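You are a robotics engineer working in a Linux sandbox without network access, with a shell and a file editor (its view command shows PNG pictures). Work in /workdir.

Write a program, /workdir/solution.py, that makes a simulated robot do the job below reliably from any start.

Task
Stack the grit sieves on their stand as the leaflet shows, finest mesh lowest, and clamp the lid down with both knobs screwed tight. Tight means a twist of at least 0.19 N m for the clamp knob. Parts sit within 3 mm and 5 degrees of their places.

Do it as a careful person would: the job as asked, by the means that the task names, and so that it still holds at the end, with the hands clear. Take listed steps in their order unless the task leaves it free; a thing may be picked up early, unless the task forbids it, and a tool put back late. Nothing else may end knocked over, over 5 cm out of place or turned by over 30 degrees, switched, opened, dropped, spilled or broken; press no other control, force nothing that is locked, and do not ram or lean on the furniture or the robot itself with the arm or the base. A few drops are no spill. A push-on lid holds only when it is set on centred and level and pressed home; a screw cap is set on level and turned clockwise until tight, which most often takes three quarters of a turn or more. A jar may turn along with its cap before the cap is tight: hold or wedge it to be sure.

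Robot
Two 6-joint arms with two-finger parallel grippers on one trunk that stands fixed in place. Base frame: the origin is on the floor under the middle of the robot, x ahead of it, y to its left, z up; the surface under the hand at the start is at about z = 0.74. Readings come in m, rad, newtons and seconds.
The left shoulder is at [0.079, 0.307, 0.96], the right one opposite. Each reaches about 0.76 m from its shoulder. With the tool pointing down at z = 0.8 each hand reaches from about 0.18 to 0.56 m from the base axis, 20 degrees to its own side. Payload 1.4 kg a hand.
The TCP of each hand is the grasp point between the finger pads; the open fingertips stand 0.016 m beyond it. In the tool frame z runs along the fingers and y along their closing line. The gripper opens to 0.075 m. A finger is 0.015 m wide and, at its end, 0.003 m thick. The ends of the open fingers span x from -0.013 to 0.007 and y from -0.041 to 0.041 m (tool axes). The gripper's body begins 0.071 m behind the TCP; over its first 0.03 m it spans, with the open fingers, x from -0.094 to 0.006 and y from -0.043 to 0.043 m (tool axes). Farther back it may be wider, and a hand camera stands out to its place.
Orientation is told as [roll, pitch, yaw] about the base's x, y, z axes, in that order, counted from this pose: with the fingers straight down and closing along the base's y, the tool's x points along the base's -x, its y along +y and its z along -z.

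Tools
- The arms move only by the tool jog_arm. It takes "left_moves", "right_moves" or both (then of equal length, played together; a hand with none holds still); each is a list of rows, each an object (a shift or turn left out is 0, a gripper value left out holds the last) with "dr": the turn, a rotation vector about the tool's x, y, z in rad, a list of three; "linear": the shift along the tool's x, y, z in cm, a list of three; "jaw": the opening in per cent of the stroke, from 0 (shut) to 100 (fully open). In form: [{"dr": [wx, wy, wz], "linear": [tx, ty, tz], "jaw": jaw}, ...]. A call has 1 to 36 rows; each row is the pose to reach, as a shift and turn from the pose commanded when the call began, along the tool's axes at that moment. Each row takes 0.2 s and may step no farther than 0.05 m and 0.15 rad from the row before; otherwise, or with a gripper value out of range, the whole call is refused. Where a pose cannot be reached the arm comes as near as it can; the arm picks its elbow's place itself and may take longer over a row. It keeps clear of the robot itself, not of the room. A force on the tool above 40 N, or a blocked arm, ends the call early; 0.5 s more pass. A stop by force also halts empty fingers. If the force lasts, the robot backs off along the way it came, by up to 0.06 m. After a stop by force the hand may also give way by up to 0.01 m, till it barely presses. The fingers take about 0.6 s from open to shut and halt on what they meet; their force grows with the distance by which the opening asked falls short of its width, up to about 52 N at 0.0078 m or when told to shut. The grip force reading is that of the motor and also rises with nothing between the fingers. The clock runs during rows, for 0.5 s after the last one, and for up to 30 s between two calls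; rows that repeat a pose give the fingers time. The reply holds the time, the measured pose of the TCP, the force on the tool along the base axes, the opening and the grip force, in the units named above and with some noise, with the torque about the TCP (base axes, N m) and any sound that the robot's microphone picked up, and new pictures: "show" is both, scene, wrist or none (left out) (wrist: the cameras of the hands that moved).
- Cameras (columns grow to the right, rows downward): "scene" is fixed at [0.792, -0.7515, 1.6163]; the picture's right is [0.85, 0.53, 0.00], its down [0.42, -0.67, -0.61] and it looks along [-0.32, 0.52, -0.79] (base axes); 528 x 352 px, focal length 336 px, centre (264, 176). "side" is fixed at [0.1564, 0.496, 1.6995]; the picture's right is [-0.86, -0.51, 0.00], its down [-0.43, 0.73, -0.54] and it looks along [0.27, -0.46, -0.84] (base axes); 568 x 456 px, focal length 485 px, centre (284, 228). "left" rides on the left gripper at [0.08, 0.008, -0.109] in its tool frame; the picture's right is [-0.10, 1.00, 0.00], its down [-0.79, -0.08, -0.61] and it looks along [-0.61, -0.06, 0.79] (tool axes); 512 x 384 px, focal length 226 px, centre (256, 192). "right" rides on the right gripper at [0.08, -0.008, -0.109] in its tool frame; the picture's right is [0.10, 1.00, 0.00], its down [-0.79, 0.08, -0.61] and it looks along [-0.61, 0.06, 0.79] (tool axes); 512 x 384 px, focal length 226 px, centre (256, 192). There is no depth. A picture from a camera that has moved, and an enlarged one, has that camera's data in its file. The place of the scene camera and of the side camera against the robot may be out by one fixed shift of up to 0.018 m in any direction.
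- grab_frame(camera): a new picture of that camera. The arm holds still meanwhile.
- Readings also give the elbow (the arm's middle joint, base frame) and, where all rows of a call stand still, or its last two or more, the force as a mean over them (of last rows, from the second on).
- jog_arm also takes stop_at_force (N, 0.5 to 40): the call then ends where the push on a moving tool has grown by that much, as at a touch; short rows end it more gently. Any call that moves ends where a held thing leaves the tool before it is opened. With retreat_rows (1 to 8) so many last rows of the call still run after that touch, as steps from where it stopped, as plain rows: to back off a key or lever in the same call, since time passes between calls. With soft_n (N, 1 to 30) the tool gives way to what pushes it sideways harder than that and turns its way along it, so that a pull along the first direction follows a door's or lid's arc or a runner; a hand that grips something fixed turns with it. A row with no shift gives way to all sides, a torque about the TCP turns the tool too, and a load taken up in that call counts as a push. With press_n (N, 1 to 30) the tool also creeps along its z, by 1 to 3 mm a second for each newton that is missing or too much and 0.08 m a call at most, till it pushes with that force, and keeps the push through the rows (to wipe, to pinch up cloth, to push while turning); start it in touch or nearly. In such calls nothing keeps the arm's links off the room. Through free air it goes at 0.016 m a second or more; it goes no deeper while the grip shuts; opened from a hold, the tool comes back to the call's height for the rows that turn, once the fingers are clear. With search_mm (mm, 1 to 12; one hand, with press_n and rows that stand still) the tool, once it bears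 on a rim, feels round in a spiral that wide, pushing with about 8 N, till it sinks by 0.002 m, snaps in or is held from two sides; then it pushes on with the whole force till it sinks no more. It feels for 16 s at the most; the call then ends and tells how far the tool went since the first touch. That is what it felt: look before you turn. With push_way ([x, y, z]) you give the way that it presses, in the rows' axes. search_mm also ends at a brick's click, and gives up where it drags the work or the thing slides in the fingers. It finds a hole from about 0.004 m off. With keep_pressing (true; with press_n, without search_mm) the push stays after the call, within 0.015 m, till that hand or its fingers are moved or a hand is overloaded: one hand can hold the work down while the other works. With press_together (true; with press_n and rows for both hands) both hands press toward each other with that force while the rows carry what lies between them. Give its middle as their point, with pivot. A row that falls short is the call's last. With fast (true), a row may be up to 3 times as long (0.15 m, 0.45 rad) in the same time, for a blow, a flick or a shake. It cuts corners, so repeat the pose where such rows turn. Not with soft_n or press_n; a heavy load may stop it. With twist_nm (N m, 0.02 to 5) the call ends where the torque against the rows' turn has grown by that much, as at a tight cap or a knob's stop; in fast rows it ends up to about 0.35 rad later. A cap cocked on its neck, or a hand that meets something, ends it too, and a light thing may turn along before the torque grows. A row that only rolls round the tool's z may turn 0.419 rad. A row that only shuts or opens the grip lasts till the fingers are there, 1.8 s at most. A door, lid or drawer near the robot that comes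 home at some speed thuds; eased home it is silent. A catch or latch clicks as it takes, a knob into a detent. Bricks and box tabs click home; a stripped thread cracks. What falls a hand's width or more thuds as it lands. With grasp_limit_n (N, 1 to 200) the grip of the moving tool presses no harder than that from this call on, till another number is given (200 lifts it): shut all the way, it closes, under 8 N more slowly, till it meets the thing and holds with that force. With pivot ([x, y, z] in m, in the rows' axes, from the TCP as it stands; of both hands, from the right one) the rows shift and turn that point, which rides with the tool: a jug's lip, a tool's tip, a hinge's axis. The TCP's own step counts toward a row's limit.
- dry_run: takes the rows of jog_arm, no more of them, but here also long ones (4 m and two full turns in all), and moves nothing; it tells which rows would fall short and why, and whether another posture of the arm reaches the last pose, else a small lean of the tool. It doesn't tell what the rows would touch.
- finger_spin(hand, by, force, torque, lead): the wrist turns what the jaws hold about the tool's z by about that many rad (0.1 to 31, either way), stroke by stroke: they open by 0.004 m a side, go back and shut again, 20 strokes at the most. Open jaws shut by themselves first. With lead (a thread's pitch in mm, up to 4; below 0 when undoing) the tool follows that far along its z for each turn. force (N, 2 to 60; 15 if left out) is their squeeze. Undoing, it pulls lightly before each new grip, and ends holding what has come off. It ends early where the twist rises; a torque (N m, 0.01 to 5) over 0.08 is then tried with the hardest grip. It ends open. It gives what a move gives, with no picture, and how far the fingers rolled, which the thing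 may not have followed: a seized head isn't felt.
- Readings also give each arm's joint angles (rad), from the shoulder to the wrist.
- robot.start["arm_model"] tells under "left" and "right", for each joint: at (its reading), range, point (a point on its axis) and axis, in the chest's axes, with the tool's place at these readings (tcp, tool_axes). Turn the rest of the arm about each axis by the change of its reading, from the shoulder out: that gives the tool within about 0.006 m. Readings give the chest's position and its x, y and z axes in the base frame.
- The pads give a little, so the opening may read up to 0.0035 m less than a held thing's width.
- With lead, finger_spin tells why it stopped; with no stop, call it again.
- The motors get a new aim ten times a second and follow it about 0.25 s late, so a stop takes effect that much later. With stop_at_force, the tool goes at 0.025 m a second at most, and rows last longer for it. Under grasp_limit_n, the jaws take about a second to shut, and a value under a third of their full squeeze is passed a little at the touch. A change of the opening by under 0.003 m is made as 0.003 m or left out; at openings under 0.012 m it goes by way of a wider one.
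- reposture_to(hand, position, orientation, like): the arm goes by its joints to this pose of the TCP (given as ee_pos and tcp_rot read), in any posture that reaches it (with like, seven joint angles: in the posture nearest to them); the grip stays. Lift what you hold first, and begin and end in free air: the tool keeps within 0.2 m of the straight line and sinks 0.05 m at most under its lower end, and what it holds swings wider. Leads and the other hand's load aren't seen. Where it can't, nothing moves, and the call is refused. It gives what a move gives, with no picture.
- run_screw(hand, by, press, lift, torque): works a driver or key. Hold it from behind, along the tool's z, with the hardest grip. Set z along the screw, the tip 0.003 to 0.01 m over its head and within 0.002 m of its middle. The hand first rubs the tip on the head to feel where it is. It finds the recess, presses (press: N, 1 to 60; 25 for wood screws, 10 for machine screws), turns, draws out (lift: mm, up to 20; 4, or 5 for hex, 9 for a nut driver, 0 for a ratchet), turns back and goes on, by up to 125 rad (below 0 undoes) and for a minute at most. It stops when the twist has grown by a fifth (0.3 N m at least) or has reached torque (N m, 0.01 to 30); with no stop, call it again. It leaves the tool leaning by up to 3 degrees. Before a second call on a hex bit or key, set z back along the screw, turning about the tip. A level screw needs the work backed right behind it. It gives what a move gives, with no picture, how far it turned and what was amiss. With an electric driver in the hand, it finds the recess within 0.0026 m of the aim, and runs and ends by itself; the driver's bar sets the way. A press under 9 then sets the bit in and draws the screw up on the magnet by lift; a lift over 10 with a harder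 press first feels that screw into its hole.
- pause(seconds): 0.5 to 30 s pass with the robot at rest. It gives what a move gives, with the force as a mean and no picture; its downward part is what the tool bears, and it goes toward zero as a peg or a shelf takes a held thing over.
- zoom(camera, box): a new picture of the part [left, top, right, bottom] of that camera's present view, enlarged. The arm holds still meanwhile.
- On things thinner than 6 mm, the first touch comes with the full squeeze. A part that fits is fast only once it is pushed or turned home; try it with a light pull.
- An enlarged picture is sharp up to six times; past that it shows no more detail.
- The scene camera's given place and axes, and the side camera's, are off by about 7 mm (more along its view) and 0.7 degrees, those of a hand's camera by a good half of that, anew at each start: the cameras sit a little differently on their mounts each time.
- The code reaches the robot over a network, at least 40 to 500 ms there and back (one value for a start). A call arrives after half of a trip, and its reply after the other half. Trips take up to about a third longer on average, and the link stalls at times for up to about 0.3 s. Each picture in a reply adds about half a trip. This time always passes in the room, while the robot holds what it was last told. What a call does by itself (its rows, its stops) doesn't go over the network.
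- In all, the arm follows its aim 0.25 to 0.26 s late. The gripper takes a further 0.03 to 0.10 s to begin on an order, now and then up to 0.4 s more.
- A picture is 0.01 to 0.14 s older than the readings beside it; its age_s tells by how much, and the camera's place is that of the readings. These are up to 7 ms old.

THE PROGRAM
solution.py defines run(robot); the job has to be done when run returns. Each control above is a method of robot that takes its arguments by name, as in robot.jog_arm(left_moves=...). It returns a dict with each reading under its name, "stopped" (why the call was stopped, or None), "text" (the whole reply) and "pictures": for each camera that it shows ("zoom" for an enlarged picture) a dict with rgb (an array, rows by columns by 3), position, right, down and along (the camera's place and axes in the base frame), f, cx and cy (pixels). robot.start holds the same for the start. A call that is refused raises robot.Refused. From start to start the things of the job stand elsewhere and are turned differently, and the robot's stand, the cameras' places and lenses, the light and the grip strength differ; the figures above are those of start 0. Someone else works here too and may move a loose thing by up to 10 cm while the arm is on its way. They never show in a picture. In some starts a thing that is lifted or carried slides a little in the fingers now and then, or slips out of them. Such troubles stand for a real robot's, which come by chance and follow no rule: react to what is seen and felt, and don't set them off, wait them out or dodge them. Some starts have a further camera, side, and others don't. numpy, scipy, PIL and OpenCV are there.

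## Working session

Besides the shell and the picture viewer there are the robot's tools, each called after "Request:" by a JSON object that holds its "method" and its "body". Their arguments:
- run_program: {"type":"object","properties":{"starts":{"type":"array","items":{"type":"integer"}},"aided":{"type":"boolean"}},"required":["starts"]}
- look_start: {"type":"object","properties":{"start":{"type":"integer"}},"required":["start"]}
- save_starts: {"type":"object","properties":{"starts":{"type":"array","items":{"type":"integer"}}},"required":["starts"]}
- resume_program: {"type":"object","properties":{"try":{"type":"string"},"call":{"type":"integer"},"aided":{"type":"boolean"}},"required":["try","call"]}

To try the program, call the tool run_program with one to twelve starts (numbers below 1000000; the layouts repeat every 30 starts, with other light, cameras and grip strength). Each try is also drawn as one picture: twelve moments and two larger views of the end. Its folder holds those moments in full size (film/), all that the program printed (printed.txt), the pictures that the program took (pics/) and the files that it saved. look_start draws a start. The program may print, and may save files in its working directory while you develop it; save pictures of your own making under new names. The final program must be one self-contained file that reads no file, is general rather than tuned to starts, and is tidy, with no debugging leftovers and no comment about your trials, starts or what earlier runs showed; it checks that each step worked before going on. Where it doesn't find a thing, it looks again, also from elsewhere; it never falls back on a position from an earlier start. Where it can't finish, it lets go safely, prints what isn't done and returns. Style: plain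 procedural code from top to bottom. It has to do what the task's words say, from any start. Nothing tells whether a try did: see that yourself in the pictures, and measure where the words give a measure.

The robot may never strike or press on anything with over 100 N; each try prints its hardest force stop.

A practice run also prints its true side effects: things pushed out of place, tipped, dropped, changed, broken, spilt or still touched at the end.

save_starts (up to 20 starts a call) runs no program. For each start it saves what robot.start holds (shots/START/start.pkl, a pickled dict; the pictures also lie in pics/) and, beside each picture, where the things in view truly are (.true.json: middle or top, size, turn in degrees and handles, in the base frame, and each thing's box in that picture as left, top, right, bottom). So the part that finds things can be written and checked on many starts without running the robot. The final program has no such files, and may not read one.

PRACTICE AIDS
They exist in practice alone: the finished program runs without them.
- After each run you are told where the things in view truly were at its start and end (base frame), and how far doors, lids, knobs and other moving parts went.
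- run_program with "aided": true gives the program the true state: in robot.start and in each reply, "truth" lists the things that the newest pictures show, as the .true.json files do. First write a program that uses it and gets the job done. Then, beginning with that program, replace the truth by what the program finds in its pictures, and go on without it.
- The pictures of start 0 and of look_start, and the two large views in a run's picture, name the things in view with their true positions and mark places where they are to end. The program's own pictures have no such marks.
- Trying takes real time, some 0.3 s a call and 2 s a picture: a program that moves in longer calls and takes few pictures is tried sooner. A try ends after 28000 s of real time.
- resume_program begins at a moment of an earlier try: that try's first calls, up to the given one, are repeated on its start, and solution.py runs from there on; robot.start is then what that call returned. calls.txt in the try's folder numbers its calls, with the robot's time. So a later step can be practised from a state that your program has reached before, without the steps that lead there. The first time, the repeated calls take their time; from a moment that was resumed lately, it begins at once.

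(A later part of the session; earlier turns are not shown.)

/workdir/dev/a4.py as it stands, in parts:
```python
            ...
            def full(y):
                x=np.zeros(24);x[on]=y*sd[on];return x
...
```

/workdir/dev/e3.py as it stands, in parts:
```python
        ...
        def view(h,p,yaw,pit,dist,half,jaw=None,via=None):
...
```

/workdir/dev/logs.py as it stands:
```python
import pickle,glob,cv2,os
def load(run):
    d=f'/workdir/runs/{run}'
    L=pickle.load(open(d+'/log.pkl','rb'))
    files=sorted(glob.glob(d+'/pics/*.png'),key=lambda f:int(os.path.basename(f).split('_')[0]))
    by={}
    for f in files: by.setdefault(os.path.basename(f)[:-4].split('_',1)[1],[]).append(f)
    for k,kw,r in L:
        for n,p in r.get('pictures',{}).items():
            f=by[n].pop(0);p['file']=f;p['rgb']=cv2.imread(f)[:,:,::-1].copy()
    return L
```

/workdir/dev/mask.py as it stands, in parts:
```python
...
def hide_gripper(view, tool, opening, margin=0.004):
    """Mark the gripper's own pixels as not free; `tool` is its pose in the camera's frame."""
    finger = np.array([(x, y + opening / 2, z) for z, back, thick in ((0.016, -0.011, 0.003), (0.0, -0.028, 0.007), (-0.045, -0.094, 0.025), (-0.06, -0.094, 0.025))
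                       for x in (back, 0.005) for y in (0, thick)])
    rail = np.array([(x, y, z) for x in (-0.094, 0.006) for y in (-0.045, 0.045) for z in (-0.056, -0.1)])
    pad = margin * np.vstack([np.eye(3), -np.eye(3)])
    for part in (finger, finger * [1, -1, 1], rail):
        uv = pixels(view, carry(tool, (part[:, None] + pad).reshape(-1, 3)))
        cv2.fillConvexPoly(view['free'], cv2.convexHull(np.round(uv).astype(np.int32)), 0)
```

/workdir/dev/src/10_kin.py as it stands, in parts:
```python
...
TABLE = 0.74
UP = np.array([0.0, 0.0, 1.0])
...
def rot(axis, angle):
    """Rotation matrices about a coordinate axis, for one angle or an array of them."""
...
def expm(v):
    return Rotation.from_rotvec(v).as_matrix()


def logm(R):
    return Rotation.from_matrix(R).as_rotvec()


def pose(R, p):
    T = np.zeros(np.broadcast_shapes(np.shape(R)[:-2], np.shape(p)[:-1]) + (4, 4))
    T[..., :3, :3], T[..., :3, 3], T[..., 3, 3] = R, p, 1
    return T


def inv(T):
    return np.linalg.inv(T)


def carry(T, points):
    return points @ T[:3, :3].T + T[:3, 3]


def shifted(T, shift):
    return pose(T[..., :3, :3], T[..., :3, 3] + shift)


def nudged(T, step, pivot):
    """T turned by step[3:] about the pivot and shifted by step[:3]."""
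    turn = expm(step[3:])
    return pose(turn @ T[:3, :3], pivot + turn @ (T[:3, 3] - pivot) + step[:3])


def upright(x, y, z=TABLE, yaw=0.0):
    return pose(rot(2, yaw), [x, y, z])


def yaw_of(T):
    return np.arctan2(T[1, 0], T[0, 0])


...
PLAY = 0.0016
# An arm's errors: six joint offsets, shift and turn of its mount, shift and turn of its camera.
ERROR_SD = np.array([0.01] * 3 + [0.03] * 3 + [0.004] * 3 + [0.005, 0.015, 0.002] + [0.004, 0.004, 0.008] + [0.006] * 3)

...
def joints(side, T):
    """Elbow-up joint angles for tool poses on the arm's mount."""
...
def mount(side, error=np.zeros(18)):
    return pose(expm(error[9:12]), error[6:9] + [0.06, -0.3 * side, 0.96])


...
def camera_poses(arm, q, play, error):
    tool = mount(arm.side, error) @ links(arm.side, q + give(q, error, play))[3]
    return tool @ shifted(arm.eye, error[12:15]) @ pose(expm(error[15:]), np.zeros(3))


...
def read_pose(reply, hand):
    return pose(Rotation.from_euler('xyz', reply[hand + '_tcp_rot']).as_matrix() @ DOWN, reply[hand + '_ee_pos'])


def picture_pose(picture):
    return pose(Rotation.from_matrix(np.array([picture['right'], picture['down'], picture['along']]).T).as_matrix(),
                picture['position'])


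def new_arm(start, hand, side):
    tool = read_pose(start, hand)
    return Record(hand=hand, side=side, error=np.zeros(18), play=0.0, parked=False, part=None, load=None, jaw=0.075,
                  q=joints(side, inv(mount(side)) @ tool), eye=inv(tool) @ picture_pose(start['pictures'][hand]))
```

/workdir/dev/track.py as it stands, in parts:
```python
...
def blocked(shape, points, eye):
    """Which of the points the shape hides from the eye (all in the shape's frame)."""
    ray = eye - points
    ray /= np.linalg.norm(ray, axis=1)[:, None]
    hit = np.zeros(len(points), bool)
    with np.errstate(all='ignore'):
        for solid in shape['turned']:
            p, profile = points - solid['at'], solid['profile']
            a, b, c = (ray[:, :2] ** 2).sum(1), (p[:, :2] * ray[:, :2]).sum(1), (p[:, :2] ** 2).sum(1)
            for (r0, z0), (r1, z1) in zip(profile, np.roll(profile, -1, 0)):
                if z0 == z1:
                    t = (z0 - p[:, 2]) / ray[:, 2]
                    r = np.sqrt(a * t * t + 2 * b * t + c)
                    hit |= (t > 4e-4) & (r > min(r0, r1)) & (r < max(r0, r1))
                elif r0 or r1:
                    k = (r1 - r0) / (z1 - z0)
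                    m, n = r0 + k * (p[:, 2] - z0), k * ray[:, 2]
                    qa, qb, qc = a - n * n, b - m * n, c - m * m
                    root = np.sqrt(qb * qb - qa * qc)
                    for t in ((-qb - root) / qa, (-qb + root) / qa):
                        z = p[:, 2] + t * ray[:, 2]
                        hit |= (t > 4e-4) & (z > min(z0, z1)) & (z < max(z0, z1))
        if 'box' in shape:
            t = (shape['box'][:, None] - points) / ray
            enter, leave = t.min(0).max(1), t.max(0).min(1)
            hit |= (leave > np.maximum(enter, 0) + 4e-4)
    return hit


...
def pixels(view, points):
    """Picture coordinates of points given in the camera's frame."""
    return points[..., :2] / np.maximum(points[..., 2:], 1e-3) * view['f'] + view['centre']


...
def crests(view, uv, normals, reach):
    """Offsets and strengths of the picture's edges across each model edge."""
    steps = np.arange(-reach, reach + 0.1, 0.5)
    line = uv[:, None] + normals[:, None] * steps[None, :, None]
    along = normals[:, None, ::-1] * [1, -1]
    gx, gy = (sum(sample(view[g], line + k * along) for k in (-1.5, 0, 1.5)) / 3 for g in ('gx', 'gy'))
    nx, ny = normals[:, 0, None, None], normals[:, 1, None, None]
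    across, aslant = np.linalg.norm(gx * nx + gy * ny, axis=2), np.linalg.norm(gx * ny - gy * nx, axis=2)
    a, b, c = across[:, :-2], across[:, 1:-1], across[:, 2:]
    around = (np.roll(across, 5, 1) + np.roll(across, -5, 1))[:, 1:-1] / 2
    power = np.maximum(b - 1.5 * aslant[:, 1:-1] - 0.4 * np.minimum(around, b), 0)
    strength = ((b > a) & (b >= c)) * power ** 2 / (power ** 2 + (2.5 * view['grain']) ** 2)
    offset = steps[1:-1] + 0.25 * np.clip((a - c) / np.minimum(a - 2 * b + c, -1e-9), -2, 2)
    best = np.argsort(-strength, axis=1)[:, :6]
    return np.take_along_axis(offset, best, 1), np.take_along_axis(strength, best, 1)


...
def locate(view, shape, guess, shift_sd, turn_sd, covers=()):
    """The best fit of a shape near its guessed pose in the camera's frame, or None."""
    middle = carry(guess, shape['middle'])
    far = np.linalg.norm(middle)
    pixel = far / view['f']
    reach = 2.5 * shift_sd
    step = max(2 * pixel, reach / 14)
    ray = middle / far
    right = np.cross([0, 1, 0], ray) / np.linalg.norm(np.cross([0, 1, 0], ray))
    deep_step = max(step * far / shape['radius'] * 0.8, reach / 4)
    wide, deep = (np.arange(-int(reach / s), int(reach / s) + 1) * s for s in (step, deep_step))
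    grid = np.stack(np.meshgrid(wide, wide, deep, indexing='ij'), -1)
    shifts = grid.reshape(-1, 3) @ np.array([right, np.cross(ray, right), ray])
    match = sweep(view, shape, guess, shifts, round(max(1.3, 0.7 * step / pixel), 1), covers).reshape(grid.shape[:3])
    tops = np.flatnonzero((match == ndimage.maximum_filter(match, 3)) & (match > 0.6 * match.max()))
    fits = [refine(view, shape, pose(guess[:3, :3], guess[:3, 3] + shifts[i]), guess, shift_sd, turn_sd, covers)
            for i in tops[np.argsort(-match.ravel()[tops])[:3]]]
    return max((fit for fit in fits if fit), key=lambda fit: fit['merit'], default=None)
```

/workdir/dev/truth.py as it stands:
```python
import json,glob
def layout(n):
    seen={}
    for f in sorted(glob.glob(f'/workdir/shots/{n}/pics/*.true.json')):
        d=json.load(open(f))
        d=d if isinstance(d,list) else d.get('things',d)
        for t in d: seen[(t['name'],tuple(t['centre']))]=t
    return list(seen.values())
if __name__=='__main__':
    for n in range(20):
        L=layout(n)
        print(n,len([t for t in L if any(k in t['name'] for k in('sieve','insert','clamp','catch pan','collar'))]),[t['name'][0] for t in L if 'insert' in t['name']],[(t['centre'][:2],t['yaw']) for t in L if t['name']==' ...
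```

```bash
cd /workdir/dev/src && python3 - <<'EOF'
s=open('10_kin.py').read()
s=s.replace("""    return tool @ shifted(arm.eye, error[12:15]) @ pose(expm(error[15:]), np.zeros(3))""","""    return tool @ pose(expm(error[15:]), error[12:15]) @ arm.eye""")
s=s.replace("[0.004, 0.004, 0.008] + [0.006] * 3)","[0.0005] * 3 + [0.006] * 3)")
s=s.replace("ERROR_SD = np.array([0.01] * 3 + [0.03] * 3 + [0.004] * 3 + [0.005, 0.015, 0.002] +","ERROR_SD = np.array([0.01] * 3 + [0.03] * 3 + [0.004] * 3 + [0.005, 0.015, 0.002] +")
open('10_kin.py','w').write(s)
EOF
cat > 20_shapes.py <<'EOF'


# ---------------------------------------------------------------- the shapes of things

def turned(*profile, at=0.0):
    """A solid of revolution from its closed (radius, height) profile in mm, outer side going up."""
    return Record(at=np.array([at, 0.0, 0.0]), profile=np.array(profile, float) / 1000)


def polyline(*points):
    return list(zip(np.array(points[:-1]) / 1000, np.array(points[1:]) / 1000))


def circle(radius, z, count=40):
    a = (np.arange(count) + 0.5) * 2 * np.pi / count
    return np.c_[radius * np.cos(a), radius * np.sin(a), np.full(count, z)]


def new_shape(height, radius, solids=(), lines=(), box=None, skin=None, middle=None):
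    """`lines` are straight edges, `box` hides what is behind it, and at `skin` the colour is read."""
    return Record(height=height, radius=radius, solids=solids, lines=lines, box=box, skin=skin, round=not lines,
                  middle=UP * (0.8 * height if middle is None else middle))


def slab(x, y, top):
    edges = [line for z in (0, top) for line in polyline((x, y, z), (-x, y, z), (-x, -y, z), (x, -y, z), (x, y, z))]
    return {'lines': edges, 'box': np.array([[-x, -y, 0], [x, y, top]]) / 1000}


POST, SHOULDER, STUD_TOP, BASE, SPIGOT = 0.078, 0.221, 0.246, 0.016, 0.008
FOOT = (37.5, 0), (38.4, 1.2), (38.4, 8), (42, 8)
SHAPES = {
    'pan': new_shape(0.034, 0.042, [turned((0, 0), (41, 0), (42, 1), (42, 34), (40.2, 34), (39.2, 33), (39.2, 4), (0, 4))],
                     skin=circle(0.0391, 0.022)),
    'frame': new_shape(0.036, 0.042, [turned(*FOOT, (42, 36), (40.2, 36), (39.2, 35), (39.2, 8), (33, 8), (33, 7.5),
                                             (35.5, 7.5), (35.5, 0))], skin=circle(0.0391, 0.024)),
    'collar': new_shape(0.044, 0.042, [turned(*FOOT, (42, 44), (40.2, 44), (39.2, 43), (39.2, 8.2), (35.3, 8.2), (35.3, 0))],
                        skin=circle(0.0391, 0.03)),
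    'insert': new_shape(0.024, 0.0385, [turned((38.5, 0), (38.5, 12.5), (35, 12.5), (35, 0)),
                                        turned((0, 2), (7, 2), (7, 23), (6, 24), (0, 24))],
                        skin=np.vstack([circle(0.0368, 0.0125), circle(0.003, 0.024, 10)]), middle=0.014),
    'lid': new_shape(0.03, 0.042, [turned((0, 0), *FOOT, (42, 10.5), (41, 11.5), (13, 11.5), (13, 29), (12, 30), (0, 30))],
                     skin=circle(0.028, 0.0115), middle=0.015),
    'knob': new_shape(0.015, 0.013, [turned((8, 0), (8, 5), (12.8, 5), (12.8, 15), (4.2, 15), (4.2, 0))],
                      skin=circle(0.0085, 0.015)),
    'bar': new_shape(0.012, 0.095, [turned((4.75, 12), (0, 12), at=x) for x in (-POST, POST)], **slab(95, 12, 12),
                     skin=circle(0.006, 0.012) * [10, 1, 1]),
    'stand': new_shape(STUD_TOP, 0.1, [turned((48, 16), (48, 23), (44.6, 23), (42.6, 21), (42.6, 16))]
                       + [turned((0, 16), (7.5, 16), (7.5, 221), (4, 221), (4, 245), (3, 246), (0, 246), at=x)
                          for x in (-POST, POST)], **slab(100, 60, 16), skin=circle(0.054, BASE), middle=0.05),
    'leaflet': new_shape(0.265, 0.21, middle=0.03,
                         lines=polyline((0, 210, 265), (-96, 210, 0), (-96, -210, 0), (0, -210, 265)))}
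OPEN_FINGERS = new_shape(0.016, 0.04, middle=0.0, lines=[
    line for s in (-1, 1) for line in polyline(
        (-28.3, 37.5 * s, -10), (-7.7, 37.5 * s, 16), (4.2, 37.5 * s, 16), (4.8, 40.1 * s, 16), (5.2, 44.7 * s, -11.9),
        (5.1, 55 * s, -36.4))])
EOF
cat > 30_vision.py <<'EOF'


# ---------------------------------------------------------------- fitting a shape to a picture

def blocked(shape, points, eye):
    """Which of the points the shape hides from the eye (all in the shape's frame)."""
    ray = eye - points
    ray /= np.linalg.norm(ray, axis=1)[:, None]
    hit = np.zeros(len(points), bool)
    with np.errstate(all='ignore'):
        for solid in shape.solids:
            p = points - solid.at
            a, b, c = (ray[:, :2] ** 2).sum(1), (p[:, :2] * ray[:, :2]).sum(1), (p[:, :2] ** 2).sum(1)
            for (r0, z0), (r1, z1) in zip(solid.profile, np.roll(solid.profile, -1, 0)):
                if z0 == z1:
                    t = (z0 - p[:, 2]) / ray[:, 2]
                    r = np.sqrt(a * t * t + 2 * b * t + c)
                    hit |= (t > 4e-4) & (r > min(r0, r1)) & (r < max(r0, r1))
                elif r0 or r1:
                    k = (r1 - r0) / (z1 - z0)
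                    m, n = r0 + k * (p[:, 2] - z0), k * ray[:, 2]
                    qa, qb, qc = a - n * n, b - m * n, c - m * m
                    root = np.sqrt(qb * qb - qa * qc)
                    for t in ((-qb - root) / qa, (-qb + root) / qa):
                        z = p[:, 2] + t * ray[:, 2]
                        hit |= (t > 4e-4) & (z > min(z0, z1)) & (z < max(z0, z1))
        if shape.box is not None:
            t = (shape.box[:, None] - points) / ray
            hit |= t.max(0).min(1) > np.maximum(t.min(0).max(1), 0) + 4e-4
    return hit


def outline(shape, eye, spacing):
    """Points and directions of the edges of a shape that are seen from the eye; short edges get extra points."""
    points, ways, lines = [], [], list(shape.lines)
    for solid in shape.solids:
        e = eye - solid.at
        for (r, z), (r1, z1) in zip(solid.profile, np.roll(solid.profile, -1, 0)):
            if r > 0:
                ring = circle(r, z, max(24, int(2 * np.pi * r / spacing)))
                points.append(solid.at + ring)
                ways.append(np.cross(UP, ring) / r)
            if r == r1 and z1 > z and 0 < r < np.hypot(*e[:2]):
                for a in np.arctan2(e[1], e[0]) + np.array([-1, 1]) * np.arccos(r / np.hypot(*e[:2])):
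                    foot = solid.at + [r * np.cos(a), r * np.sin(a), z]
                    lines.append((foot, foot + UP * (z1 - z)))
    for a, b in lines:
        length = np.linalg.norm(b - a)
        count = max(2, int(min(length, np.sqrt(0.03 * length)) / spacing))
        points.append(a + np.outer((np.arange(count) + 0.5) / count, b - a))
        ways.append(np.tile((b - a) / length, (count, 1)))
    points, ways = np.vstack(points), np.vstack(ways)
    seen = ~blocked(shape, points, eye)
    return points[seen], ways[seen]


def pixels(view, points):
    """Picture coordinates of points given in the camera's frame."""
    return points[..., :2] / np.maximum(points[..., 2:], 1e-3) * view.f + view.centre


def sample(image, uv):
    uv = uv.astype(np.float32)
    return cv2.remap(image, uv[..., 0], uv[..., 1], cv2.INTER_LINEAR, borderMode=cv2.BORDER_CONSTANT)


def gradients(rgb):
    """Colour gradients against the local brightness."""
    smooth = cv2.GaussianBlur(rgb, (0, 0), 0.7)
    level = cv2.GaussianBlur(smooth, (0, 0), 8) + 25
    return [cv2.Scharr(smooth, cv2.CV_32F, i, 1 - i) / 32 / level for i in (1, 0)]


def edge_field(gx, gy, grain):
    """Thin edges as vectors of twice their angle, so that dark-to-light equals light-to-dark."""
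    xx, yy, xy = (gx * gx).sum(2), (gy * gy).sum(2), (gx * gy).sum(2)
    size, angle = xx + yy, 0.5 * np.arctan2(2 * xy, xx - yy)
    grid = np.dstack(np.meshgrid(np.arange(gx.shape[1]), np.arange(gx.shape[0])))
    step = np.dstack([np.cos(angle), np.sin(angle)])
    crest = (size >= sample(size, grid + step)) & (size >= sample(size, grid - step))
    return (np.dstack([xx - yy, 2 * xy]) * (crest / (size + (5 * grain) ** 2))[..., None]).astype(np.float32)


def make_view(picture):
    rgb = np.asarray(picture['rgb'], np.float32)
    gx, gy = gradients(rgb)
    grain = float(np.clip(np.sqrt(np.percentile((gx * gx + gy * gy).sum(2), 35)), 0.003, 0.02))
    return Record(rgb=rgb, f=picture['f'], centre=np.array([picture['cx'], picture['cy']]) - 0.5, gx=gx, gy=gy, grain=grain,
                  field=edge_field(gx, gy, grain), blurred={}, free=np.pad(np.ones(np.array(rgb.shape[:2]) - 4, np.float32), 2))


def hide_gripper(view, tool, opening):
    """Mark the gripper's own pixels as not free; `tool` is its pose in the camera's frame."""
    tip = [(x, y, 16) for x in (-8, 5) for y in (0, 2.6)]
    waist = [(x, y, -12) for x in (-30, 5.2) for y in (0, 7.2)]
    root = [(x, y, -58) for x in (-70, 5.2) for y in (0, 27)]
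    rail = [(x, y, z) for x in (-94, 8) for y in (-46, 46) for z in (-55, -100)]
    pieces = [(np.array(piece) / 1000 + [0, opening / 2, 0]) * [1, s, 1] for piece in (tip + waist, waist + root) for s in (-1, 1)]
    pad = 0.0015 * np.vstack([np.eye(3), -np.eye(3)])
    for piece in pieces + [np.array(rail) / 1000]:
        uv = pixels(view, carry(tool, (piece[:, None] + pad).reshape(-1, 3)))
        cv2.fillConvexPoly(view.free, cv2.convexHull(np.round(uv).astype(np.int32)), 0)


def in_sight(view, points, covers):
    """Which points of the camera's frame are in the picture and not behind the gripper or a (shape, pose) of `covers`."""
    keep = (points[:, 2] > 0.03) & (sample(view.free, pixels(view, points)[None])[0] > 0.99)
    for shape, T in covers:
        keep &= ~blocked(shape, carry(inv(T), points), inv(T)[:3, 3])
    return keep


def seen_edges(view, shape, T, covers):
    """Visible edge points of a shape at T in the camera's frame, their picture normals, and their share of all."""
    eye = inv(T)[:3, 3]
    points, ways = outline(shape, eye, 4 * np.linalg.norm(eye - shape.middle) / view.f)
    points, ways = carry(T, points), ways @ T[:3, :3].T
    keep = in_sight(view, points, covers)
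    along = pixels(view, points + 1e-4 * ways) - pixels(view, points)
    normals = along[:, ::-1] * [1, -1] / np.maximum(np.linalg.norm(along, axis=1), 1e-9)[:, None]
    return points[keep], normals[keep], keep.mean()


def sweep(view, points, normals, shifts, blur):
    """How well the edge points match the picture for each shift."""
    pick = np.linspace(0, len(points) - 1, min(len(points), 200)).astype(int)
    points, (nx, ny) = points[pick], normals[pick].T
    if blur not in view.blurred:
        view.blurred[blur] = cv2.GaussianBlur(view.field * view.free[..., None], (0, 0), blur) * (2.5 * blur)
    found = sample(view.blurred[blur], pixels(view, points[None] + shifts[:, None]))
    return np.clip(found[..., 0] * (nx * nx - ny * ny) + found[..., 1] * 2 * nx * ny, -0.3, 0.9).mean(1)


def crests(view, uv, normals, reach):
    """Offsets and strengths of the picture's edges across each model edge."""
    steps = np.arange(-reach, reach + 0.1, 0.5)
    line = uv[:, None] + normals[:, None] * steps[None, :, None]
    along = normals[:, None, ::-1] * [1, -1]
    gx, gy = (sum(sample(g, line + k * along) for k in (-1.5, 0, 1.5)) / 3 for g in (view.gx, view.gy))
    nx, ny = normals[:, 0, None, None], normals[:, 1, None, None]
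    across, aslant = np.linalg.norm(gx * nx + gy * ny, axis=2), np.linalg.norm(gx * ny - gy * nx, axis=2)
    a, b, c = across[:, :-2], across[:, 1:-1], across[:, 2:]
    around = (np.roll(across, 5, 1) + np.roll(across, -5, 1))[:, 1:-1] / 2
    power = np.maximum(b - 1.5 * aslant[:, 1:-1] - 0.4 * np.minimum(around, b), 0)
    strength = ((b > a) & (b >= c)) * power ** 2 / (power ** 2 + (2.5 * view.grain) ** 2)
    offset = steps[1:-1] + 0.25 * np.clip((a - c) / np.minimum(a - 2 * b + c, -1e-9), -2, 2)
    best = np.argsort(-strength, axis=1)[:, :6]
    return np.take_along_axis(offset, best, 1), np.take_along_axis(strength, best, 1)


def refine(view, shape, T, guess, prior, covers):
    """Pull the shape's edges onto the picture's, from T; `prior` weighs the distance from `guess`."""
    for reach, widths, tries in ((9, (1.2, 0.9, 0.7), 60), (4, (0.8, 0.6, 0.5, 0.5), 1)):
        points, normals, share = seen_edges(view, shape, T, covers)
        if len(points) < 15:
            return None
        offset, strength = crests(view, pixels(view, points), normals, reach)
        pivot = carry(T, shape.middle)
        slope = np.c_[normals, -(normals * points[:, :2]).sum(1) / points[:, 2]] * view.f / points[:, 2:]
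        J = np.c_[slope, np.cross(points - pivot, slope)]
        bias = np.r_[pivot - carry(guess, shape.middle), logm(T[:3, :3] @ guess[:3, :3].T)]
        spread = np.linalg.cholesky(inv(J.T @ J / len(J) / 1.3 ** 2 + prior))
        steps = np.random.default_rng(1).normal(size=(tries, 6)) @ spread.T
        steps[0] = 0
        for i, width in enumerate(np.repeat(widths, 3)):
            miss = offset[None] - (steps @ J.T)[..., None]
            vote = strength * np.exp(-0.5 * (miss / width) ** 2)
            score = vote.max(2).mean(1)
            merit = score - 0.004 * (((bias + steps) @ prior) * (bias + steps)).sum(1)
            if i in (3, 6):
                keep = np.argsort(-merit)[:8]
                steps, miss, vote = steps[keep], miss[keep], vote[keep]
            vote *= min(1.0, 60 / len(J)) / width ** 2 / (vote.sum(2, keepdims=True) + 0.15)
            info = (J.T[None] * vote.sum(2)[:, None]) @ J
            pull = (vote * miss).sum(2) @ J - (bias + steps) @ prior
            steps = steps + np.linalg.solve(info + prior, pull[..., None])[..., 0]
        best = np.argmax(merit)
        T = nudged(T, steps[best], pivot)
    return Record(T=T, score=score[best], merit=merit[best], info=info[best], share=share)


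def locate(view, shape, guess, across, along, turn, covers=()):
    """The best fit of a shape near its guessed pose in the camera's frame, or None.

    The guess is good to `across` and `along` the line of sight and to the angle `turn`.
    """
    points, normals, _ = seen_edges(view, shape, guess, covers)
    if len(points) < 15:
        return None
    middle = carry(guess, shape.middle)
    far = np.linalg.norm(middle)
    right = np.cross([0, 1, 0], middle) / np.hypot(middle[0], middle[2])
    axes = np.array([right, np.cross(middle / far, right), middle / far])
    prior = np.eye(6) / turn ** 2
    prior[:3, :3] = axes.T @ np.diag(np.array([across, across, along]) ** -2.0) @ axes
    step = max(2 * far / view.f, across / 6)
    wide, deep = (np.arange(-int(2.5 * sd / s), int(2.5 * sd / s) + 1) * s
                  for sd, s in ((across, step), (along, max(0.8 * step * far / shape.radius, along / 3))))
    grid = np.stack(np.meshgrid(wide, wide, deep, indexing='ij'), -1)
    shifts = grid.reshape(-1, 3) @ axes
    match = sweep(view, points, normals, shifts, round(0.7 * step * view.f / far, 1)).reshape(grid.shape[:3])
    tops = np.flatnonzero((match == ndimage.maximum_filter(match, 3)) & (match >= 0.6 * match.max()))
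    fits = [refine(view, shape, shifted(guess, shifts[i]), guess, prior, covers) for i in tops[np.argsort(-match.ravel()[tops])[:3]]]
    return max((fit for fit in fits if fit), key=lambda fit: fit.merit, default=None)
EOF
cd ..; cat > lib.py <<'EOF'
import sys,pickle,glob,os,time
sys.path.insert(0,'/workdir/dev')
for _f in sorted(glob.glob('/workdir/dev/src/*.py')):
    exec(compile(open(_f).read(),_f,'exec'))
from logs import load
from truth import layout
np.set_printoptions(precision=4,suppress=True,linewidth=170)
NAME={'sieve stand':'stand','catch pan':'pan','sieve frame':'frame','filling collar':'collar','sieve lid':'lid','clamp bar':'bar','clamp knob':'knob'}
for c in ('red','yellow','green','blue'): NAME[c+' mesh insert']=c+' insert'
def truth_parts(tr):
    return [(NAME[t['name']],upright(*t['centre'][:2],t['foot_top_z'][0],np.radians(t['yaw']))) for t in tr if t['name'] in NAME]
def overlay(view,items,k=1,mask=True):
    im=cv2.resize(view.rgb[:,:,::-1].astype(np.uint8),None,fx=k,fy=k,interpolation=cv2.INTER_CUBIC)
    if mask:
        cs,_=cv2.findContours(cv2.resize((view.free<.5).astype(np.uint8),None,fx=k,fy=k),cv2.RETR_LIST,cv2.CHAIN_APPROX_NONE)
        cv2.drawContours(im,cs,-1,(255,0,255),1)
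    for shape,T,col,*cov in items:
        uv=pixels(view,seen_edges(view,shape,T,cov[0] if cov else ())[0])
        for a in (uv+.5)*k-.5: cv2.circle(im,tuple(np.round(a*16).astype(int)),10,col,-1,cv2.LINE_AA,4)
    return im
def grid_save(ims,nc,path='/tmp/m.png'):
    ims=list(ims)
    while len(ims)%nc: ims.append(ims[0]*0)
    cv2.imwrite(path,np.vstack([np.hstack(ims[i:i+nc]) for i in range(0,len(ims),nc)]))
EOF
cat > c1.py <<'EOF'
from lib import *
rows=[]
for n in map(int,sys.argv[1:]):
    L=load(f'008_start{n}' if n in(2,4,12,15,16) else f'006_start{n}');parts=truth_parts(layout(n));last=None
    for k,kw,r in L[1:]:
        if k=='jog_arm': last=r
        for cam,p in r['pictures'].items():
            h=kw.get('camera',cam);v=make_view(p);C=picture_pose(p);X=inv(C)@read_pose(last,h)
            if k=='zoom' and kw['box'][0]==156:
                if last[h+'_grip_width']>.07:
                    f=locate(v,OPEN_FINGERS,X,.003,.008,.006);d=X@inv(f.T)
                    print(n,h,'fingers',round(f.score,2),((inv(f.T)-inv(X))[:3,3]*1000).round(1),((f.T-X)[:3,3]*1000).round(1),np.degrees(logm(f.T[:3,:3]@X[:3,:3].T)).round(2))
                continue
            hide_gripper(v,X,last[h+'_grip_width'])
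            for name,P in parts:
                sh=SHAPES[name.split()[-1]];G=inv(C)@P;d=np.linalg.norm(G[:3,3])
                if d>0.7 or not in_sight(v,carry(G,sh.middle)[None],())[0]: continue
                f=locate(v,sh,G,0.004+0.03*d,0.02,0.05)
                if not f or f.share<.6: continue
                pts=carry(f.T,sh.skin);ok=in_sight(v,pts,[(sh,f.T)])
                ar=carry(f.T,circle(sh.radius+.03,0));ok2=in_sight(v,ar,[(sh,f.T)])
                if ok.sum()<5 or ok2.sum()<5: continue
                c=np.median(sample(v.rgb,pixels(v,pts[ok])[None])[0],0);t=np.median(sample(v.rgb,pixels(v,ar[ok2])[None])[0],0)
                rows.append((name,n,h,f.score,d,c,t,np.median(v.rgb.reshape(-1,3),0)))
pickle.dump(rows,open(f'/tmp/col_{sys.argv[1]}.pkl','wb'))
EOF
export OMP_NUM_THREADS=1; python3 c1.py 2 4 12 0 3 > /tmp/a.txt 2>&1 & python3 c1.py 15 16 5 9 > /tmp/b.txt 2>&1; wait; cat /tmp/a.txt /tmp/b.txt
python3 - <<'EOF'
import pickle,numpy as np
np.set_printoptions(precision=2,suppress=True,linewidth=170)
R=pickle.load(open('/tmp/col_2.pkl','rb'))+pickle.load(open('/tmp/col_15.pkl','rb'))
def feat(c): l=np.log(np.array(c)+8);return np.array([l[0]-l[1],l[2]-l[1],l.mean()])
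for name in sorted({r[0] for r in R}):
    S=[r for r in R if r[0]==name]
    F=np.array([feat(r[5])-feat(r[6]) for r in S]);F0=np.array([feat(r[5]) for r in S])
    print(f'{name:14s}',len(S),'score',np.percentile([r[3] for r in S],[3,50]),'rel',*np.percentile(F,[2,50,98],axis=0).T,' abs',*np.percentile(F0,[2,50,98],axis=0).T)
print('table',*np.percentile([feat(r[6]) for r in R],[2,50,98],axis=0).T)
EOF
```

```text
2 left fingers 0.74 [-4.  -0.7  5.8] [-0.1  1.4 -7. ] [-0.46 -0.2   0.28]
2 right fingers 0.84 [-4.8 -2.3  3.4] [ 2.7 -1.5 -5.4] [-0.01 -0.02  0.02]
4 left fingers 0.73 [-5.1  0.4  4.9] [-1.1 -1.  -7. ] [-0.   -0.09  0.28]
4 right fingers 0.81 [ 1.9  0.5 -1.3] [-0.8  1.1  2.1] [-0.18 -0.04 -0.16]
12 left fingers 0.85 [ 0.4 -3.5  1.5] [ 2.5  0.9 -1.1] [-0.   -0.45 -0.23]
12 right fingers 0.86 [-1.1 -3.1  0.6] [ 3.1 -0.1 -1. ] [-0.06 -0.05  0.28]
15 left fingers 0.8 [-3.8  0.4  3.7] [-1.5 -1.  -5.3] [ 0.13 -0.31  0.01]
15 right fingers 0.81 [-0.9 -1.3 -5. ] [ 1.4 -3.1  3.5] [-0.21 -0.    0.21]
16 left fingers 0.85 [-2.5 -1.  -4. ] [ 0.9 -3.3  1.6] [-0.51  0.05 -0.04]
16 right fingers 0.86 [ 2.  -2.3 -2.8] [2.3 0.5 3.6] [-0.21  0.1   0.25]
bar            114 score [0.43 0.7 ] rel [-0.4  -0.35 -0.06] [-0.16  0.02  0.12] [-0.47 -0.28  0.12]  abs [-0.28 -0.2   0.04] [-0.25 -0.17 -0.02] [4.38 4.61 5.  ]
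blue insert    100 score [0.46 0.58] rel [-0.55 -0.46 -0.24] [0.46 0.6  0.67] [-0.37 -0.23 -0.1 ]  abs [-0.44 -0.33 -0.03] [0.22 0.42 0.51] [4.63 4.83 5.05]
collar         94 score [0.42 0.5 ] rel [-0.13 -0.08 -0.  ] [0.04 0.15 0.22] [-1.62 -1.24 -0.74]  abs [-0.01  0.06  0.19] [-0.17 -0.04  0.07] [3.45 3.74 4.19]
frame          454 score [0.34 0.44] rel [-0.11 -0.08 -0.02] [0.08 0.16 0.21] [-0.54 -0.16  0.09]  abs [0.   0.07 0.16] [-0.14 -0.05  0.04] [4.41 4.76 5.04]
green insert   107 score [0.36 0.56] rel [-0.73 -0.55 -0.25] [-0.35 -0.25 -0.  ] [-0.48 -0.27  0.11]  abs [-0.56 -0.43 -0.09] [-0.55 -0.44 -0.2 ] [4.47 4.75 5.15]
knob           242 score [0.4  0.71] rel [-0.14 -0.1   0.02] [0.03 0.18 0.22] [-0.8  -0.71  0.03]  abs [-0.01  0.03  0.2 ] [-0.17 -0.01  0.06] [4.13 4.35 5.01]
lid            93 score [0.48 0.61] rel [-0.12  0.13  0.16] [-0.86 -0.74 -0.14] [-0.83 -0.61  0.23]  abs [0.02 0.26 0.34] [-1.1  -0.93 -0.32] [4.14 4.47 5.35]
pan            110 score [0.45 0.54] rel [0.24 0.36 0.47] [-2.29 -1.82 -1.03] [-1.38 -1.06 -0.76]  abs [0.37 0.52 0.62] [-2.52 -2.03 -1.19] [3.58 3.87 4.16]
red insert     138 score [0.26 0.53] rel [-0.02  0.68  0.84] [-0.02  0.08  0.12] [-0.48 -0.38  0.06]  abs [0.1  0.81 0.99] [-0.23 -0.11 -0.04] [4.36 4.62 5.  ]
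stand          92 score [0.24 0.4 ] rel [-0.4  -0.35 -0.23] [0.   0.03 0.08] [-0.58 -0.48 -0.15]  abs [-0.27 -0.21 -0.07] [-0.24 -0.17 -0.07] [4.25 4.52 4.91]
yellow insert  106 score [0.46 0.61] rel [-0.12  0.02  0.08] [-0.93 -0.59 -0.3 ] [-0.25  0.06  0.17]  abs [0.01 0.16 0.25] [-1.12 -0.79 -0.49] [4.81 5.15 5.36]
table [0.07 0.14 0.24] [-0.28 -0.2  -0.11] [4.65 5.   5.22]
```

```bash
cd /workdir/dev/src && cat > 40_find.py <<'EOF'


# ---------------------------------------------------------------- finding things on the table

# Colour against the table's: log of red over green, of blue over green, and of the brightness.
COLOURS = {'pan': (0.36, -1.8, -1.06), 'frame': (-0.08, 0.16, -0.16), 'collar': (-0.08, 0.15, -1.2), 'lid': (0.13, -0.74, -0.6),
           'red insert': (0.68, 0.08, -0.38), 'yellow insert': (0.02, -0.6, 0.03), 'green insert': (-0.55, -0.25, -0.27),
           'blue insert': (-0.46, 0.6, -0.23), 'knob': (-0.1, 0.18, -0.7), 'bar': (-0.35, 0.02, -0.33), 'stand': (-0.35, 0.03, -0.48)}
CELL = 0.002
FLOOR_PLAN = np.dstack(np.meshgrid(np.arange(0.12, 0.9, CELL), np.arange(-0.98, 0.76, CELL), indexing='ij'))


def shape_of(name):
    return SHAPES[name.split()[-1]]


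def tint(rgb):
    level = np.log(np.asarray(rgb) + 8)
    return np.stack([level[..., 0] - level[..., 1], level[..., 2] - level[..., 1], level.mean(-1)], -1)


def colour_gap(colour, name):
    """Distance from the named thing's colour; up to about 1 is a match."""
    usual = np.array(COLOURS[name])
    return np.linalg.norm((colour - usual) / ([0.09, 0.09, 0.45] + [0.45, 0.45, 0.15] * abs(usual)), axis=-1)


def colour_miss(view, name, T):
    """The colour gap of a thing that stands on the table at T in the camera's frame."""
    shape, colours = shape_of(name), []
    for points in (shape.skin, circle(shape.radius + 0.025, 0)):
        points = carry(T, points)
        points = points[in_sight(view, points, [(shape, T)])]
        if len(points) < 5:
            return np.inf
        colours.append(tint(np.median(sample(view.rgb, pixels(view, points)[None])[0], 0)))
    return colour_gap(colours[0] - colours[1], name)


def from_above(view, camera, height):
    """The picture laid on a level plane over the table, and where it has data."""
    points = carry(inv(camera), np.dstack([FLOOR_PLAN, np.full(FLOOR_PLAN.shape[:2], TABLE + height)]))
    uv = pixels(view, points)
    return sample(view.rgb, uv), (sample(view.free, uv) > 0.99) & (points[..., 2] > 0.03) & (points[..., 2] < view.f / 450)


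def circle_spots(view, camera, height, radius, band):
    """Places where the picture has a level circle of about this radius."""
    rgb, valid = from_above(view, camera, height)
    field = edge_field(*gradients(rgb), view.grain) * ndimage.binary_erosion(valid, iterations=3)[..., None]
    reach = int((radius + 2 * band) / CELL)
    v, u = np.mgrid[-reach:reach + 1, -reach:reach + 1]
    ring = np.exp(-((np.hypot(u, v) * CELL - radius) / band) ** 4) * CELL / (2 * np.pi * radius)
    match = sum(cv2.filter2D(field[..., i], -1, ring * wave(2 * np.arctan2(v, u))) for i, wave in enumerate((np.cos, np.sin)))
    match = cv2.GaussianBlur(match, (0, 0), 1)
    tops = np.argwhere((match == ndimage.maximum_filter(match, reach)) & (match > 0.3))
    return [FLOOR_PLAN[i, j] for i, j in sorted(tops, key=lambda top: -match[tuple(top)])[:12]]


def find_round(view, camera, wanted):
    """The names and fits of the wanted round things that the picture shows on the table."""
    found = []
    for names, height, radius, band in (([name for name in wanted if name != 'knob'], 0.024, 0.039, 0.006),
                                        ([name for name in wanted if name == 'knob'], 0.015, 0.0128, 0.003)):
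        for x, y in circle_spots(view, camera, height, radius, band) if names else ():
            ray = np.array([x, y, TABLE + height]) - camera[:3, 3]
            guesses = []
            for name in names:
                rim = 0.012 if name == 'lid' or 'insert' in name else shape_of(name).height
                at = camera[:3, 3] + ray * (TABLE + rim - camera[2, 3]) / ray[2]
                guess = inv(camera) @ upright(*at[:2])
                guesses.append((colour_miss(view, name, guess), name, guess))
            for miss, name, guess in sorted(guesses, key=lambda entry: entry[0])[:3]:
                fit = miss < 3 and locate(view, shape_of(name), guess, 0.004, 0.02, 0.05)
                if fit and fit.share > 0.55 and fit.score > (0.5 if name == 'knob' else 0.33) and colour_miss(view, name, fit.T) < 1:
                    found.append((name, fit))
                    break
    return found


def find_flat(views, cameras, name):
    """The likeliest pose of the bar, the stand or the leaflet, from the colours of the table in all the pictures."""
    votes = seen = 0.0
    for view, camera in zip(views, cameras):
        rgb, valid = from_above(view, camera, 0.0 if name == 'leaflet' else 0.013)
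        colour = tint(rgb)
        wood = valid & (abs(colour[..., 0] - 0.15) < 0.12) & (abs(colour[..., 1] + 0.22) < 0.13)
        if wood.sum() > 500:
            colour -= np.median(colour[wood], 0)
            like = (colour[..., 1] > 0.07) & (colour[..., 2] > 0.15) if name == 'leaflet' else colour_gap(colour, name) < 1
            votes, seen = votes + (like & valid), seen + valid
    share = cv2.resize(np.float32(votes / (seen + 0.3)) + np.zeros(FLOOR_PLAN.shape[:2], np.float32), None, fx=0.5, fy=0.5,
                       interpolation=cv2.INTER_AREA)
    half, yaws = {'bar': ((0.012, 0.095), range(0, 180, 3)), 'stand': ((0.06, 0.1), range(0, 180, 3)),
                  'leaflet': ((0.02, 0.21), range(-30, 31, 2))}[name]
    reach = int((half[1] + 0.04) / (2 * CELL))
    x, y = np.mgrid[-reach:reach + 1, -reach:reach + 1] * 2 * CELL
    best = []
    for yaw in np.radians(yaws):
        out = np.maximum(abs(x * np.cos(yaw) + y * np.sin(yaw)) - half[0], abs(y * np.cos(yaw) - x * np.sin(yaw)) - half[1])
        inside, border = out < 0, (out >= 0) & (out < 0.016)
        match = cv2.filter2D(share, -1, inside / inside.sum() - border / border.sum(), borderType=cv2.BORDER_CONSTANT)
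        i, j = np.unravel_index(match.argmax(), match.shape)
        best.append((match[i, j], *(FLOOR_PLAN[2 * i, 2 * j] + CELL / 2), yaw))
    match, x, y, yaw = max(best)
    if match < 0.2:
        return None
    return upright(x, y, TABLE, yaw) @ (upright(0.076, 0, 0) if name == 'leaflet' else upright(0, 0, 0, np.pi / 2))


# ---------------------------------------------------------------- the map, and the arms' errors

def new_spot(name, T, z_sd=0.0002):
    return Record(name=name, T=T, z=T[2, 3], z_sd=z_sd)


def add_sighting(job, view, name, fit, spot=None):
    shape = shape_of(name)
    ray = carry(fit.T, shape.middle)
    doubt = inv(fit.info / 1.5 ** 2 + np.diag([0.02 ** -2] * 3 + [0.3 ** -2] * 3)) + np.diag([0.0005 ** 2] * 3 + [0.012 ** 2] * 3)
    doubt[:3, :3] += np.outer(ray, ray) * (0.5 * np.linalg.norm(ray) / view.f / shape.radius) ** 2
    doubt *= 100 if name == 'leaflet' else 1
    job.sightings.append(Record(arm=view.arm, q=view.q, play=view.play, name=name, T=fit.T, score=fit.score * fit.share,
                                spot=spot, weight=np.linalg.cholesky(inv(doubt)).T))


def camera_of(shot):
    return camera_poses(shot.arm, shot.q, shot.play, shot.arm.error)


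def calibrate(job, scales=(4, 3)):
    """Fit the arms' errors and the spots of the things to all sightings; `scales` tell what counts as an outlier."""
    used = [s for s in job.sightings if s.spot]
    if not used:
        return
    spots = list({id(s.spot): s.spot for s in used}.values())
    owner = np.array([[spot is s.spot for spot in spots].index(True) for s in used])
    hand = np.array([s.arm is job.arms[1] for s in used], int)
    q, play, seen, weight = (np.array([getattr(s, key) for s in used]) for key in ('q', 'play', 'T', 'weight'))
    middle = np.array([np.r_[shape_of(s.name).middle, 1] for s in used])[..., None]
    axes = np.array([UP if shape_of(s.name).round else (0.5, 0.5, 0.5) for s in used])

    def misses(errors, places):
        cameras = np.empty_like(seen)
        for i, arm in enumerate(job.arms):
            cameras[hand == i] = camera_poses(arm, q[hand == i], play[hand == i], errors[i])
        T = inv(cameras) @ pose(rot(2, places[owner, 3]), places[owner, :3])
        turn = np.cross(seen[:, :3, :3], T[:, :3, :3], axis=1) @ axes[..., None]
        return (weight @ np.concatenate([((T - seen) @ middle)[:, :3], turn], 1))[..., 0]

    errors = np.array([arm.error for arm in job.arms])
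    places = np.array([(*spot.T[:3, 3], yaw_of(spot.T)) for spot in spots])
    centre = np.r_[np.zeros(36), np.ravel([(*place[:2], spot.z, place[3]) for spot, place in zip(spots, places)])]
    prior = np.r_[ERROR_SD, ERROR_SD, np.ravel([(1, 1, spot.z_sd, 1) for spot in spots])] ** -2.0
    rows = np.arange(len(used))
    for scale in scales:
        miss = misses(errors, places)
        J = np.zeros((len(used), 6, len(prior)))
        for k in range(18):
            J[rows, :, 18 * hand + k] = (misses(errors + 1e-6 * np.eye(18)[k], places) - miss) / 1e-6
        for k in range(4):
            J[rows, :, 36 + 4 * owner + k] = (misses(errors, places + 1e-6 * np.eye(4)[k]) - miss) / 1e-6
        trust = 1 / np.sqrt(1 + (miss ** 2).sum(1) / scale ** 2)
        J, miss = (J * trust[:, None, None]).reshape(-1, len(prior)), (miss * trust[:, None]).ravel()
        state = np.r_[errors.ravel(), places.ravel()]
        state -= np.linalg.solve(J.T @ J + np.diag(prior), J.T @ miss + prior * (state - centre))
        errors, places = state[:36].reshape(2, 18), state[36:].reshape(-1, 4)
    for arm, error in zip(job.arms, errors):
        arm.error = error
    for spot, place in zip(spots, places):
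        spot.T = upright(*place)


def gather(job, names, radius):
    """Group the sightings of round things into spots, as many of a name as `names` holds, the best seen first."""
    spots = []
    for name in sorted(set(names)):
        left = [s for s in job.sightings if s.name == name]
        places = np.reshape([(camera_of(s) @ s.T)[:2, 3] for s in left], (-1, 2))
        support = np.array([s.score for s in left])
        close = np.linalg.norm(places[:, None] - places, axis=2) < radius
        for s in left:
            s.spot = None
        for _ in range(names.count(name)):
            if support.any():
                best = np.argmax(close @ support * (support > 0))
                members = np.flatnonzero(close[best] & (support > 0))
                spots.append(new_spot(name, upright(*np.median(places[members], 0))))
                for i in members:
                    left[i].spot = spots[-1]
                support[np.linalg.norm(places - places[best], axis=1) < max(radius, 1.8 * shape_of(name).radius)] = 0
    return spots
EOF
cd ..; cat > t1.py <<'EOF'
from lib import *
ROUND=['pan']+['frame']*4+[c+' insert' for c in('red','yellow','green','blue')]+['collar','lid','knob','knob']
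for n in map(int,sys.argv[1:]):
    L=load(f'008_start{n}');parts=truth_parts(layout(n));last=None
    job=Record(arms=[new_arm(L[0][2],'left',-1.),new_arm(L[0][2],'right',1.)],sightings=[]);A={a.hand:a for a in job.arms}
    views=[];t0=time.time()
    for k,kw,r in L[1:]:
        if k=='jog_arm':
            last=r
            for a in job.arms:
                q=joints(a.side,inv(mount(a.side))@read_pose(r,a.hand));a.play=np.clip(a.play-(q[0]-a.q[0]),-PLAY,PLAY);a.q=q
        if k=='zoom':
            a=A[kw['camera']];v=make_view(r['pictures']['zoom']);v.arm,v.q,v.play=a,a.q,a.play
            if kw['box'][0]==156:
                if last[a.hand+'_grip_width']>.07: a.eye=inv(locate(v,OPEN_FINGERS,inv(a.eye),.003,.008,.006).T)
            else: views.append(v)
    for v in views:
        hide_gripper(v,inv(v.arm.eye),.075)
        v.found=find_round(v,camera_of(v),sorted(set(ROUND)))
        for name,f in v.found: add_sighting(job,v,name,f)
    t1=time.time()
    gather(job,ROUND,.06);calibrate(job,(60,30,15,8,4))
    spots=gather(job,ROUND,.015);calibrate(job)
    t2=time.time()
    for name in('stand','bar','leaflet'):
        T=find_flat(views,[camera_of(v) for v in views],name)
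        if T is None: print('no',name);continue
        sp=new_spot(name,T);spots.append(sp);sc=[]
        for v in views:
            f=locate(v,SHAPES[name],inv(camera_of(v))@T,.004,.004,.025)
            if f and f.share>.35:
                sc.append(round(f.score,2));v.found.append((name,f))
                if f.score>.3: add_sighting(job,v,name,f,sp)
        print(name,T[:2,3],round(np.degrees(yaw_of(T))),np.array(sc))
    calibrate(job)
    print(n,'time',round(t1-t0),round(t2-t1),round(time.time()-t2),'sightings',len(job.sightings),'unused',[(s.name,round(s.score,2),(camera_of(s)@s.T)[:3,3].round(3)) for s in job.sightings if not s.spot])
    P=np.array([sp.T[:2,3] for sp in spots if sp.name!='leaflet']);Q=np.array([min((T[:2,3] for nm,T in parts if nm==sp.name),key=lambda p:np.linalg.norm(p-sp.T[:2,3])) for sp in spots if sp.name!='leaflet'])
    a,b=P-P.mean(0),Q-Q.mean(0);th=np.arctan2((a[:,0]*b[:,1]-a[:,1]*b[:,0]).sum(),(a*b).sum());res=a@rot(2,th)[:2,:2].T-b
    print('  spots',len(spots),'shift',(P-Q).mean(0)*1000,'yaw',np.degrees(th).round(2),'res',(np.linalg.norm(res,axis=1)*1000).round(1),'count',[sum(s.spot is sp for s in job.sightings) for sp in spots],'leaf',spots[-1].T[:2,3],np.degrees(yaw_of(spots[-1].T)).round(1))
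    grid_save([cv2.resize(overlay(v,[(shape_of(nm),f.T,(0,255,0)) for nm,f in v.found]),None,fx=.6,fy=.6,interpolation=cv2.INTER_AREA) for v in views],6,f'/tmp/s{n}.png')
EOF
export OMP_NUM_THREADS=1; python3 t1.py 2 4 12 > /tmp/a.txt 2>&1 & python3 t1.py 15 16 > /tmp/b.txt 2>&1; wait; cat /tmp/a.txt /tmp/b.txt
```

```text
stand [ 0.493 -0.195] 93 [0.24 0.36 0.51 0.47 0.52 0.51 0.46 0.46]
bar [ 0.649 -0.211] 99 [0.72 0.73 0.76 0.75 0.44 0.76 0.79 0.74 0.8  0.18]
leaflet [ 0.821 -0.127] 0 [0.54 0.77 0.56 0.74]
2 time 20 0 4 sightings 83 unused []
  spots 16 shift [-0.5771  3.3922] yaw -0.45 res [0.6 1.  0.8 1.  1.5 0.4 0.8 0.4 1.  1.9 0.5 1.2 1.3 0.7 0.1] count [4, 6, 7, 7, 6, 5, 5, 4, 4, 1, 6, 5, 3, 7, 9, 4] leaf [ 0.8293 -0.124 ] 1.6
stand [ 0.489 -0.283] -177 [0.39 0.4  0.4  0.46 0.44 0.46]
bar [ 0.317 -0.239] 108 [0.71 0.74 0.83 0.75 0.77 0.73]
leaflet [ 0.7843 -0.4124] 8 [0.67 0.5  0.54 0.69 0.69]
4 time 25 0 4 sightings 78 unused [('frame', np.float64(0.33), array([ 0.474, -0.203,  0.759]))]
  spots 15 shift [20.2977  0.075 ] yaw -0.43 res [1.1 2.2 1.7 1.2 1.8 1.7 3.1 1.8 2.8 0.7 0.6 1.6 0.4 1.6] count [5, 5, 9, 7, 6, 5, 2, 4, 4, 5, 5, 3, 6, 6, 5] leaf [ 0.7884 -0.4074] 9.6
stand [0.521 0.101] -123 [0.51 0.56 0.54 0.51 0.54 0.38 0.45]
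bar [0.313 0.225] 99 [0.92 0.91 0.87 0.83 0.72 0.71 0.71]
leaflet [0.7888 0.1877] -4 [0.95 0.89 0.56 0.95 0.66 0.75 0.64]
12 time 26 0 4 sightings 95 unused [('lid', np.float64(0.3), array([ 0.709, -0.151,  0.759]))]
  spots 16 shift [ 8.0748 -8.6126] yaw 1.08 res [2.  1.3 1.3 0.7 1.4 1.5 0.8 0.8 1.  1.4 1.2 1.1 1.  0.3 0.6] count [3, 3, 6, 5, 4, 4, 6, 9, 8, 8, 5, 5, 7, 7, 7, 7] leaf [0.7924 0.1879] -3.4
stand [0.593 0.001] 93 [0.38 0.4  0.46 0.42 0.44 0.4  0.44 0.48 0.38 0.45]
bar [ 0.353 -0.011] -114 [0.73 0.73 0.78 0.68 0.83 0.62 0.68 0.57 0.66]
leaflet [ 0.833  -0.0123] 2 [0.63 0.4  0.76 0.75 0.76 0.58 0.67 0.75]
15 time 21 0 4 sightings 101 unused []
  spots 16 shift [13.0485 -1.6321] yaw 0.05 res [1.7 2.5 0.9 1.6 1.8 2.2 1.4 1.6 1.7 2.2 2.  1.6 2.7 1.4 0.2] count [6, 5, 7, 6, 6, 3, 6, 7, 4, 6, 5, 8, 5, 10, 9, 8] leaf [ 0.8356 -0.0126] 2.2
stand [0.501 0.093] -93 [0.39 0.44 0.49 0.42 0.45 0.45 0.51]
bar [0.605 0.141] -93 [0.84 0.7  0.56 0.71 0.77 0.74 0.82 0.81 0.76 0.79 0.85]
leaflet [ 0.789  -0.0123] 2 [0.46 0.75 0.6  0.91 0.86 0.86]
16 time 22 0 4 sightings 97 unused [('lid', np.float64(0.46), array([ 0.355, -0.366,  0.732])), ('pan', np.float64(0.43), array([0.361, 0.281, 0.727]))]
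  spots 16 shift [ 7.6903 -5.225 ] yaw 0.7 res [2.1 1.6 1.4 2.  1.3 1.5 1.  2.  1.9 2.7 1.2 1.1 0.4 0.6 0.6] count [8, 3, 5, 5, 5, 3, 7, 7, 7, 3, 4, 8, 6, 7, 11, 6] leaf [ 0.7922 -0.0101] 3.2
```

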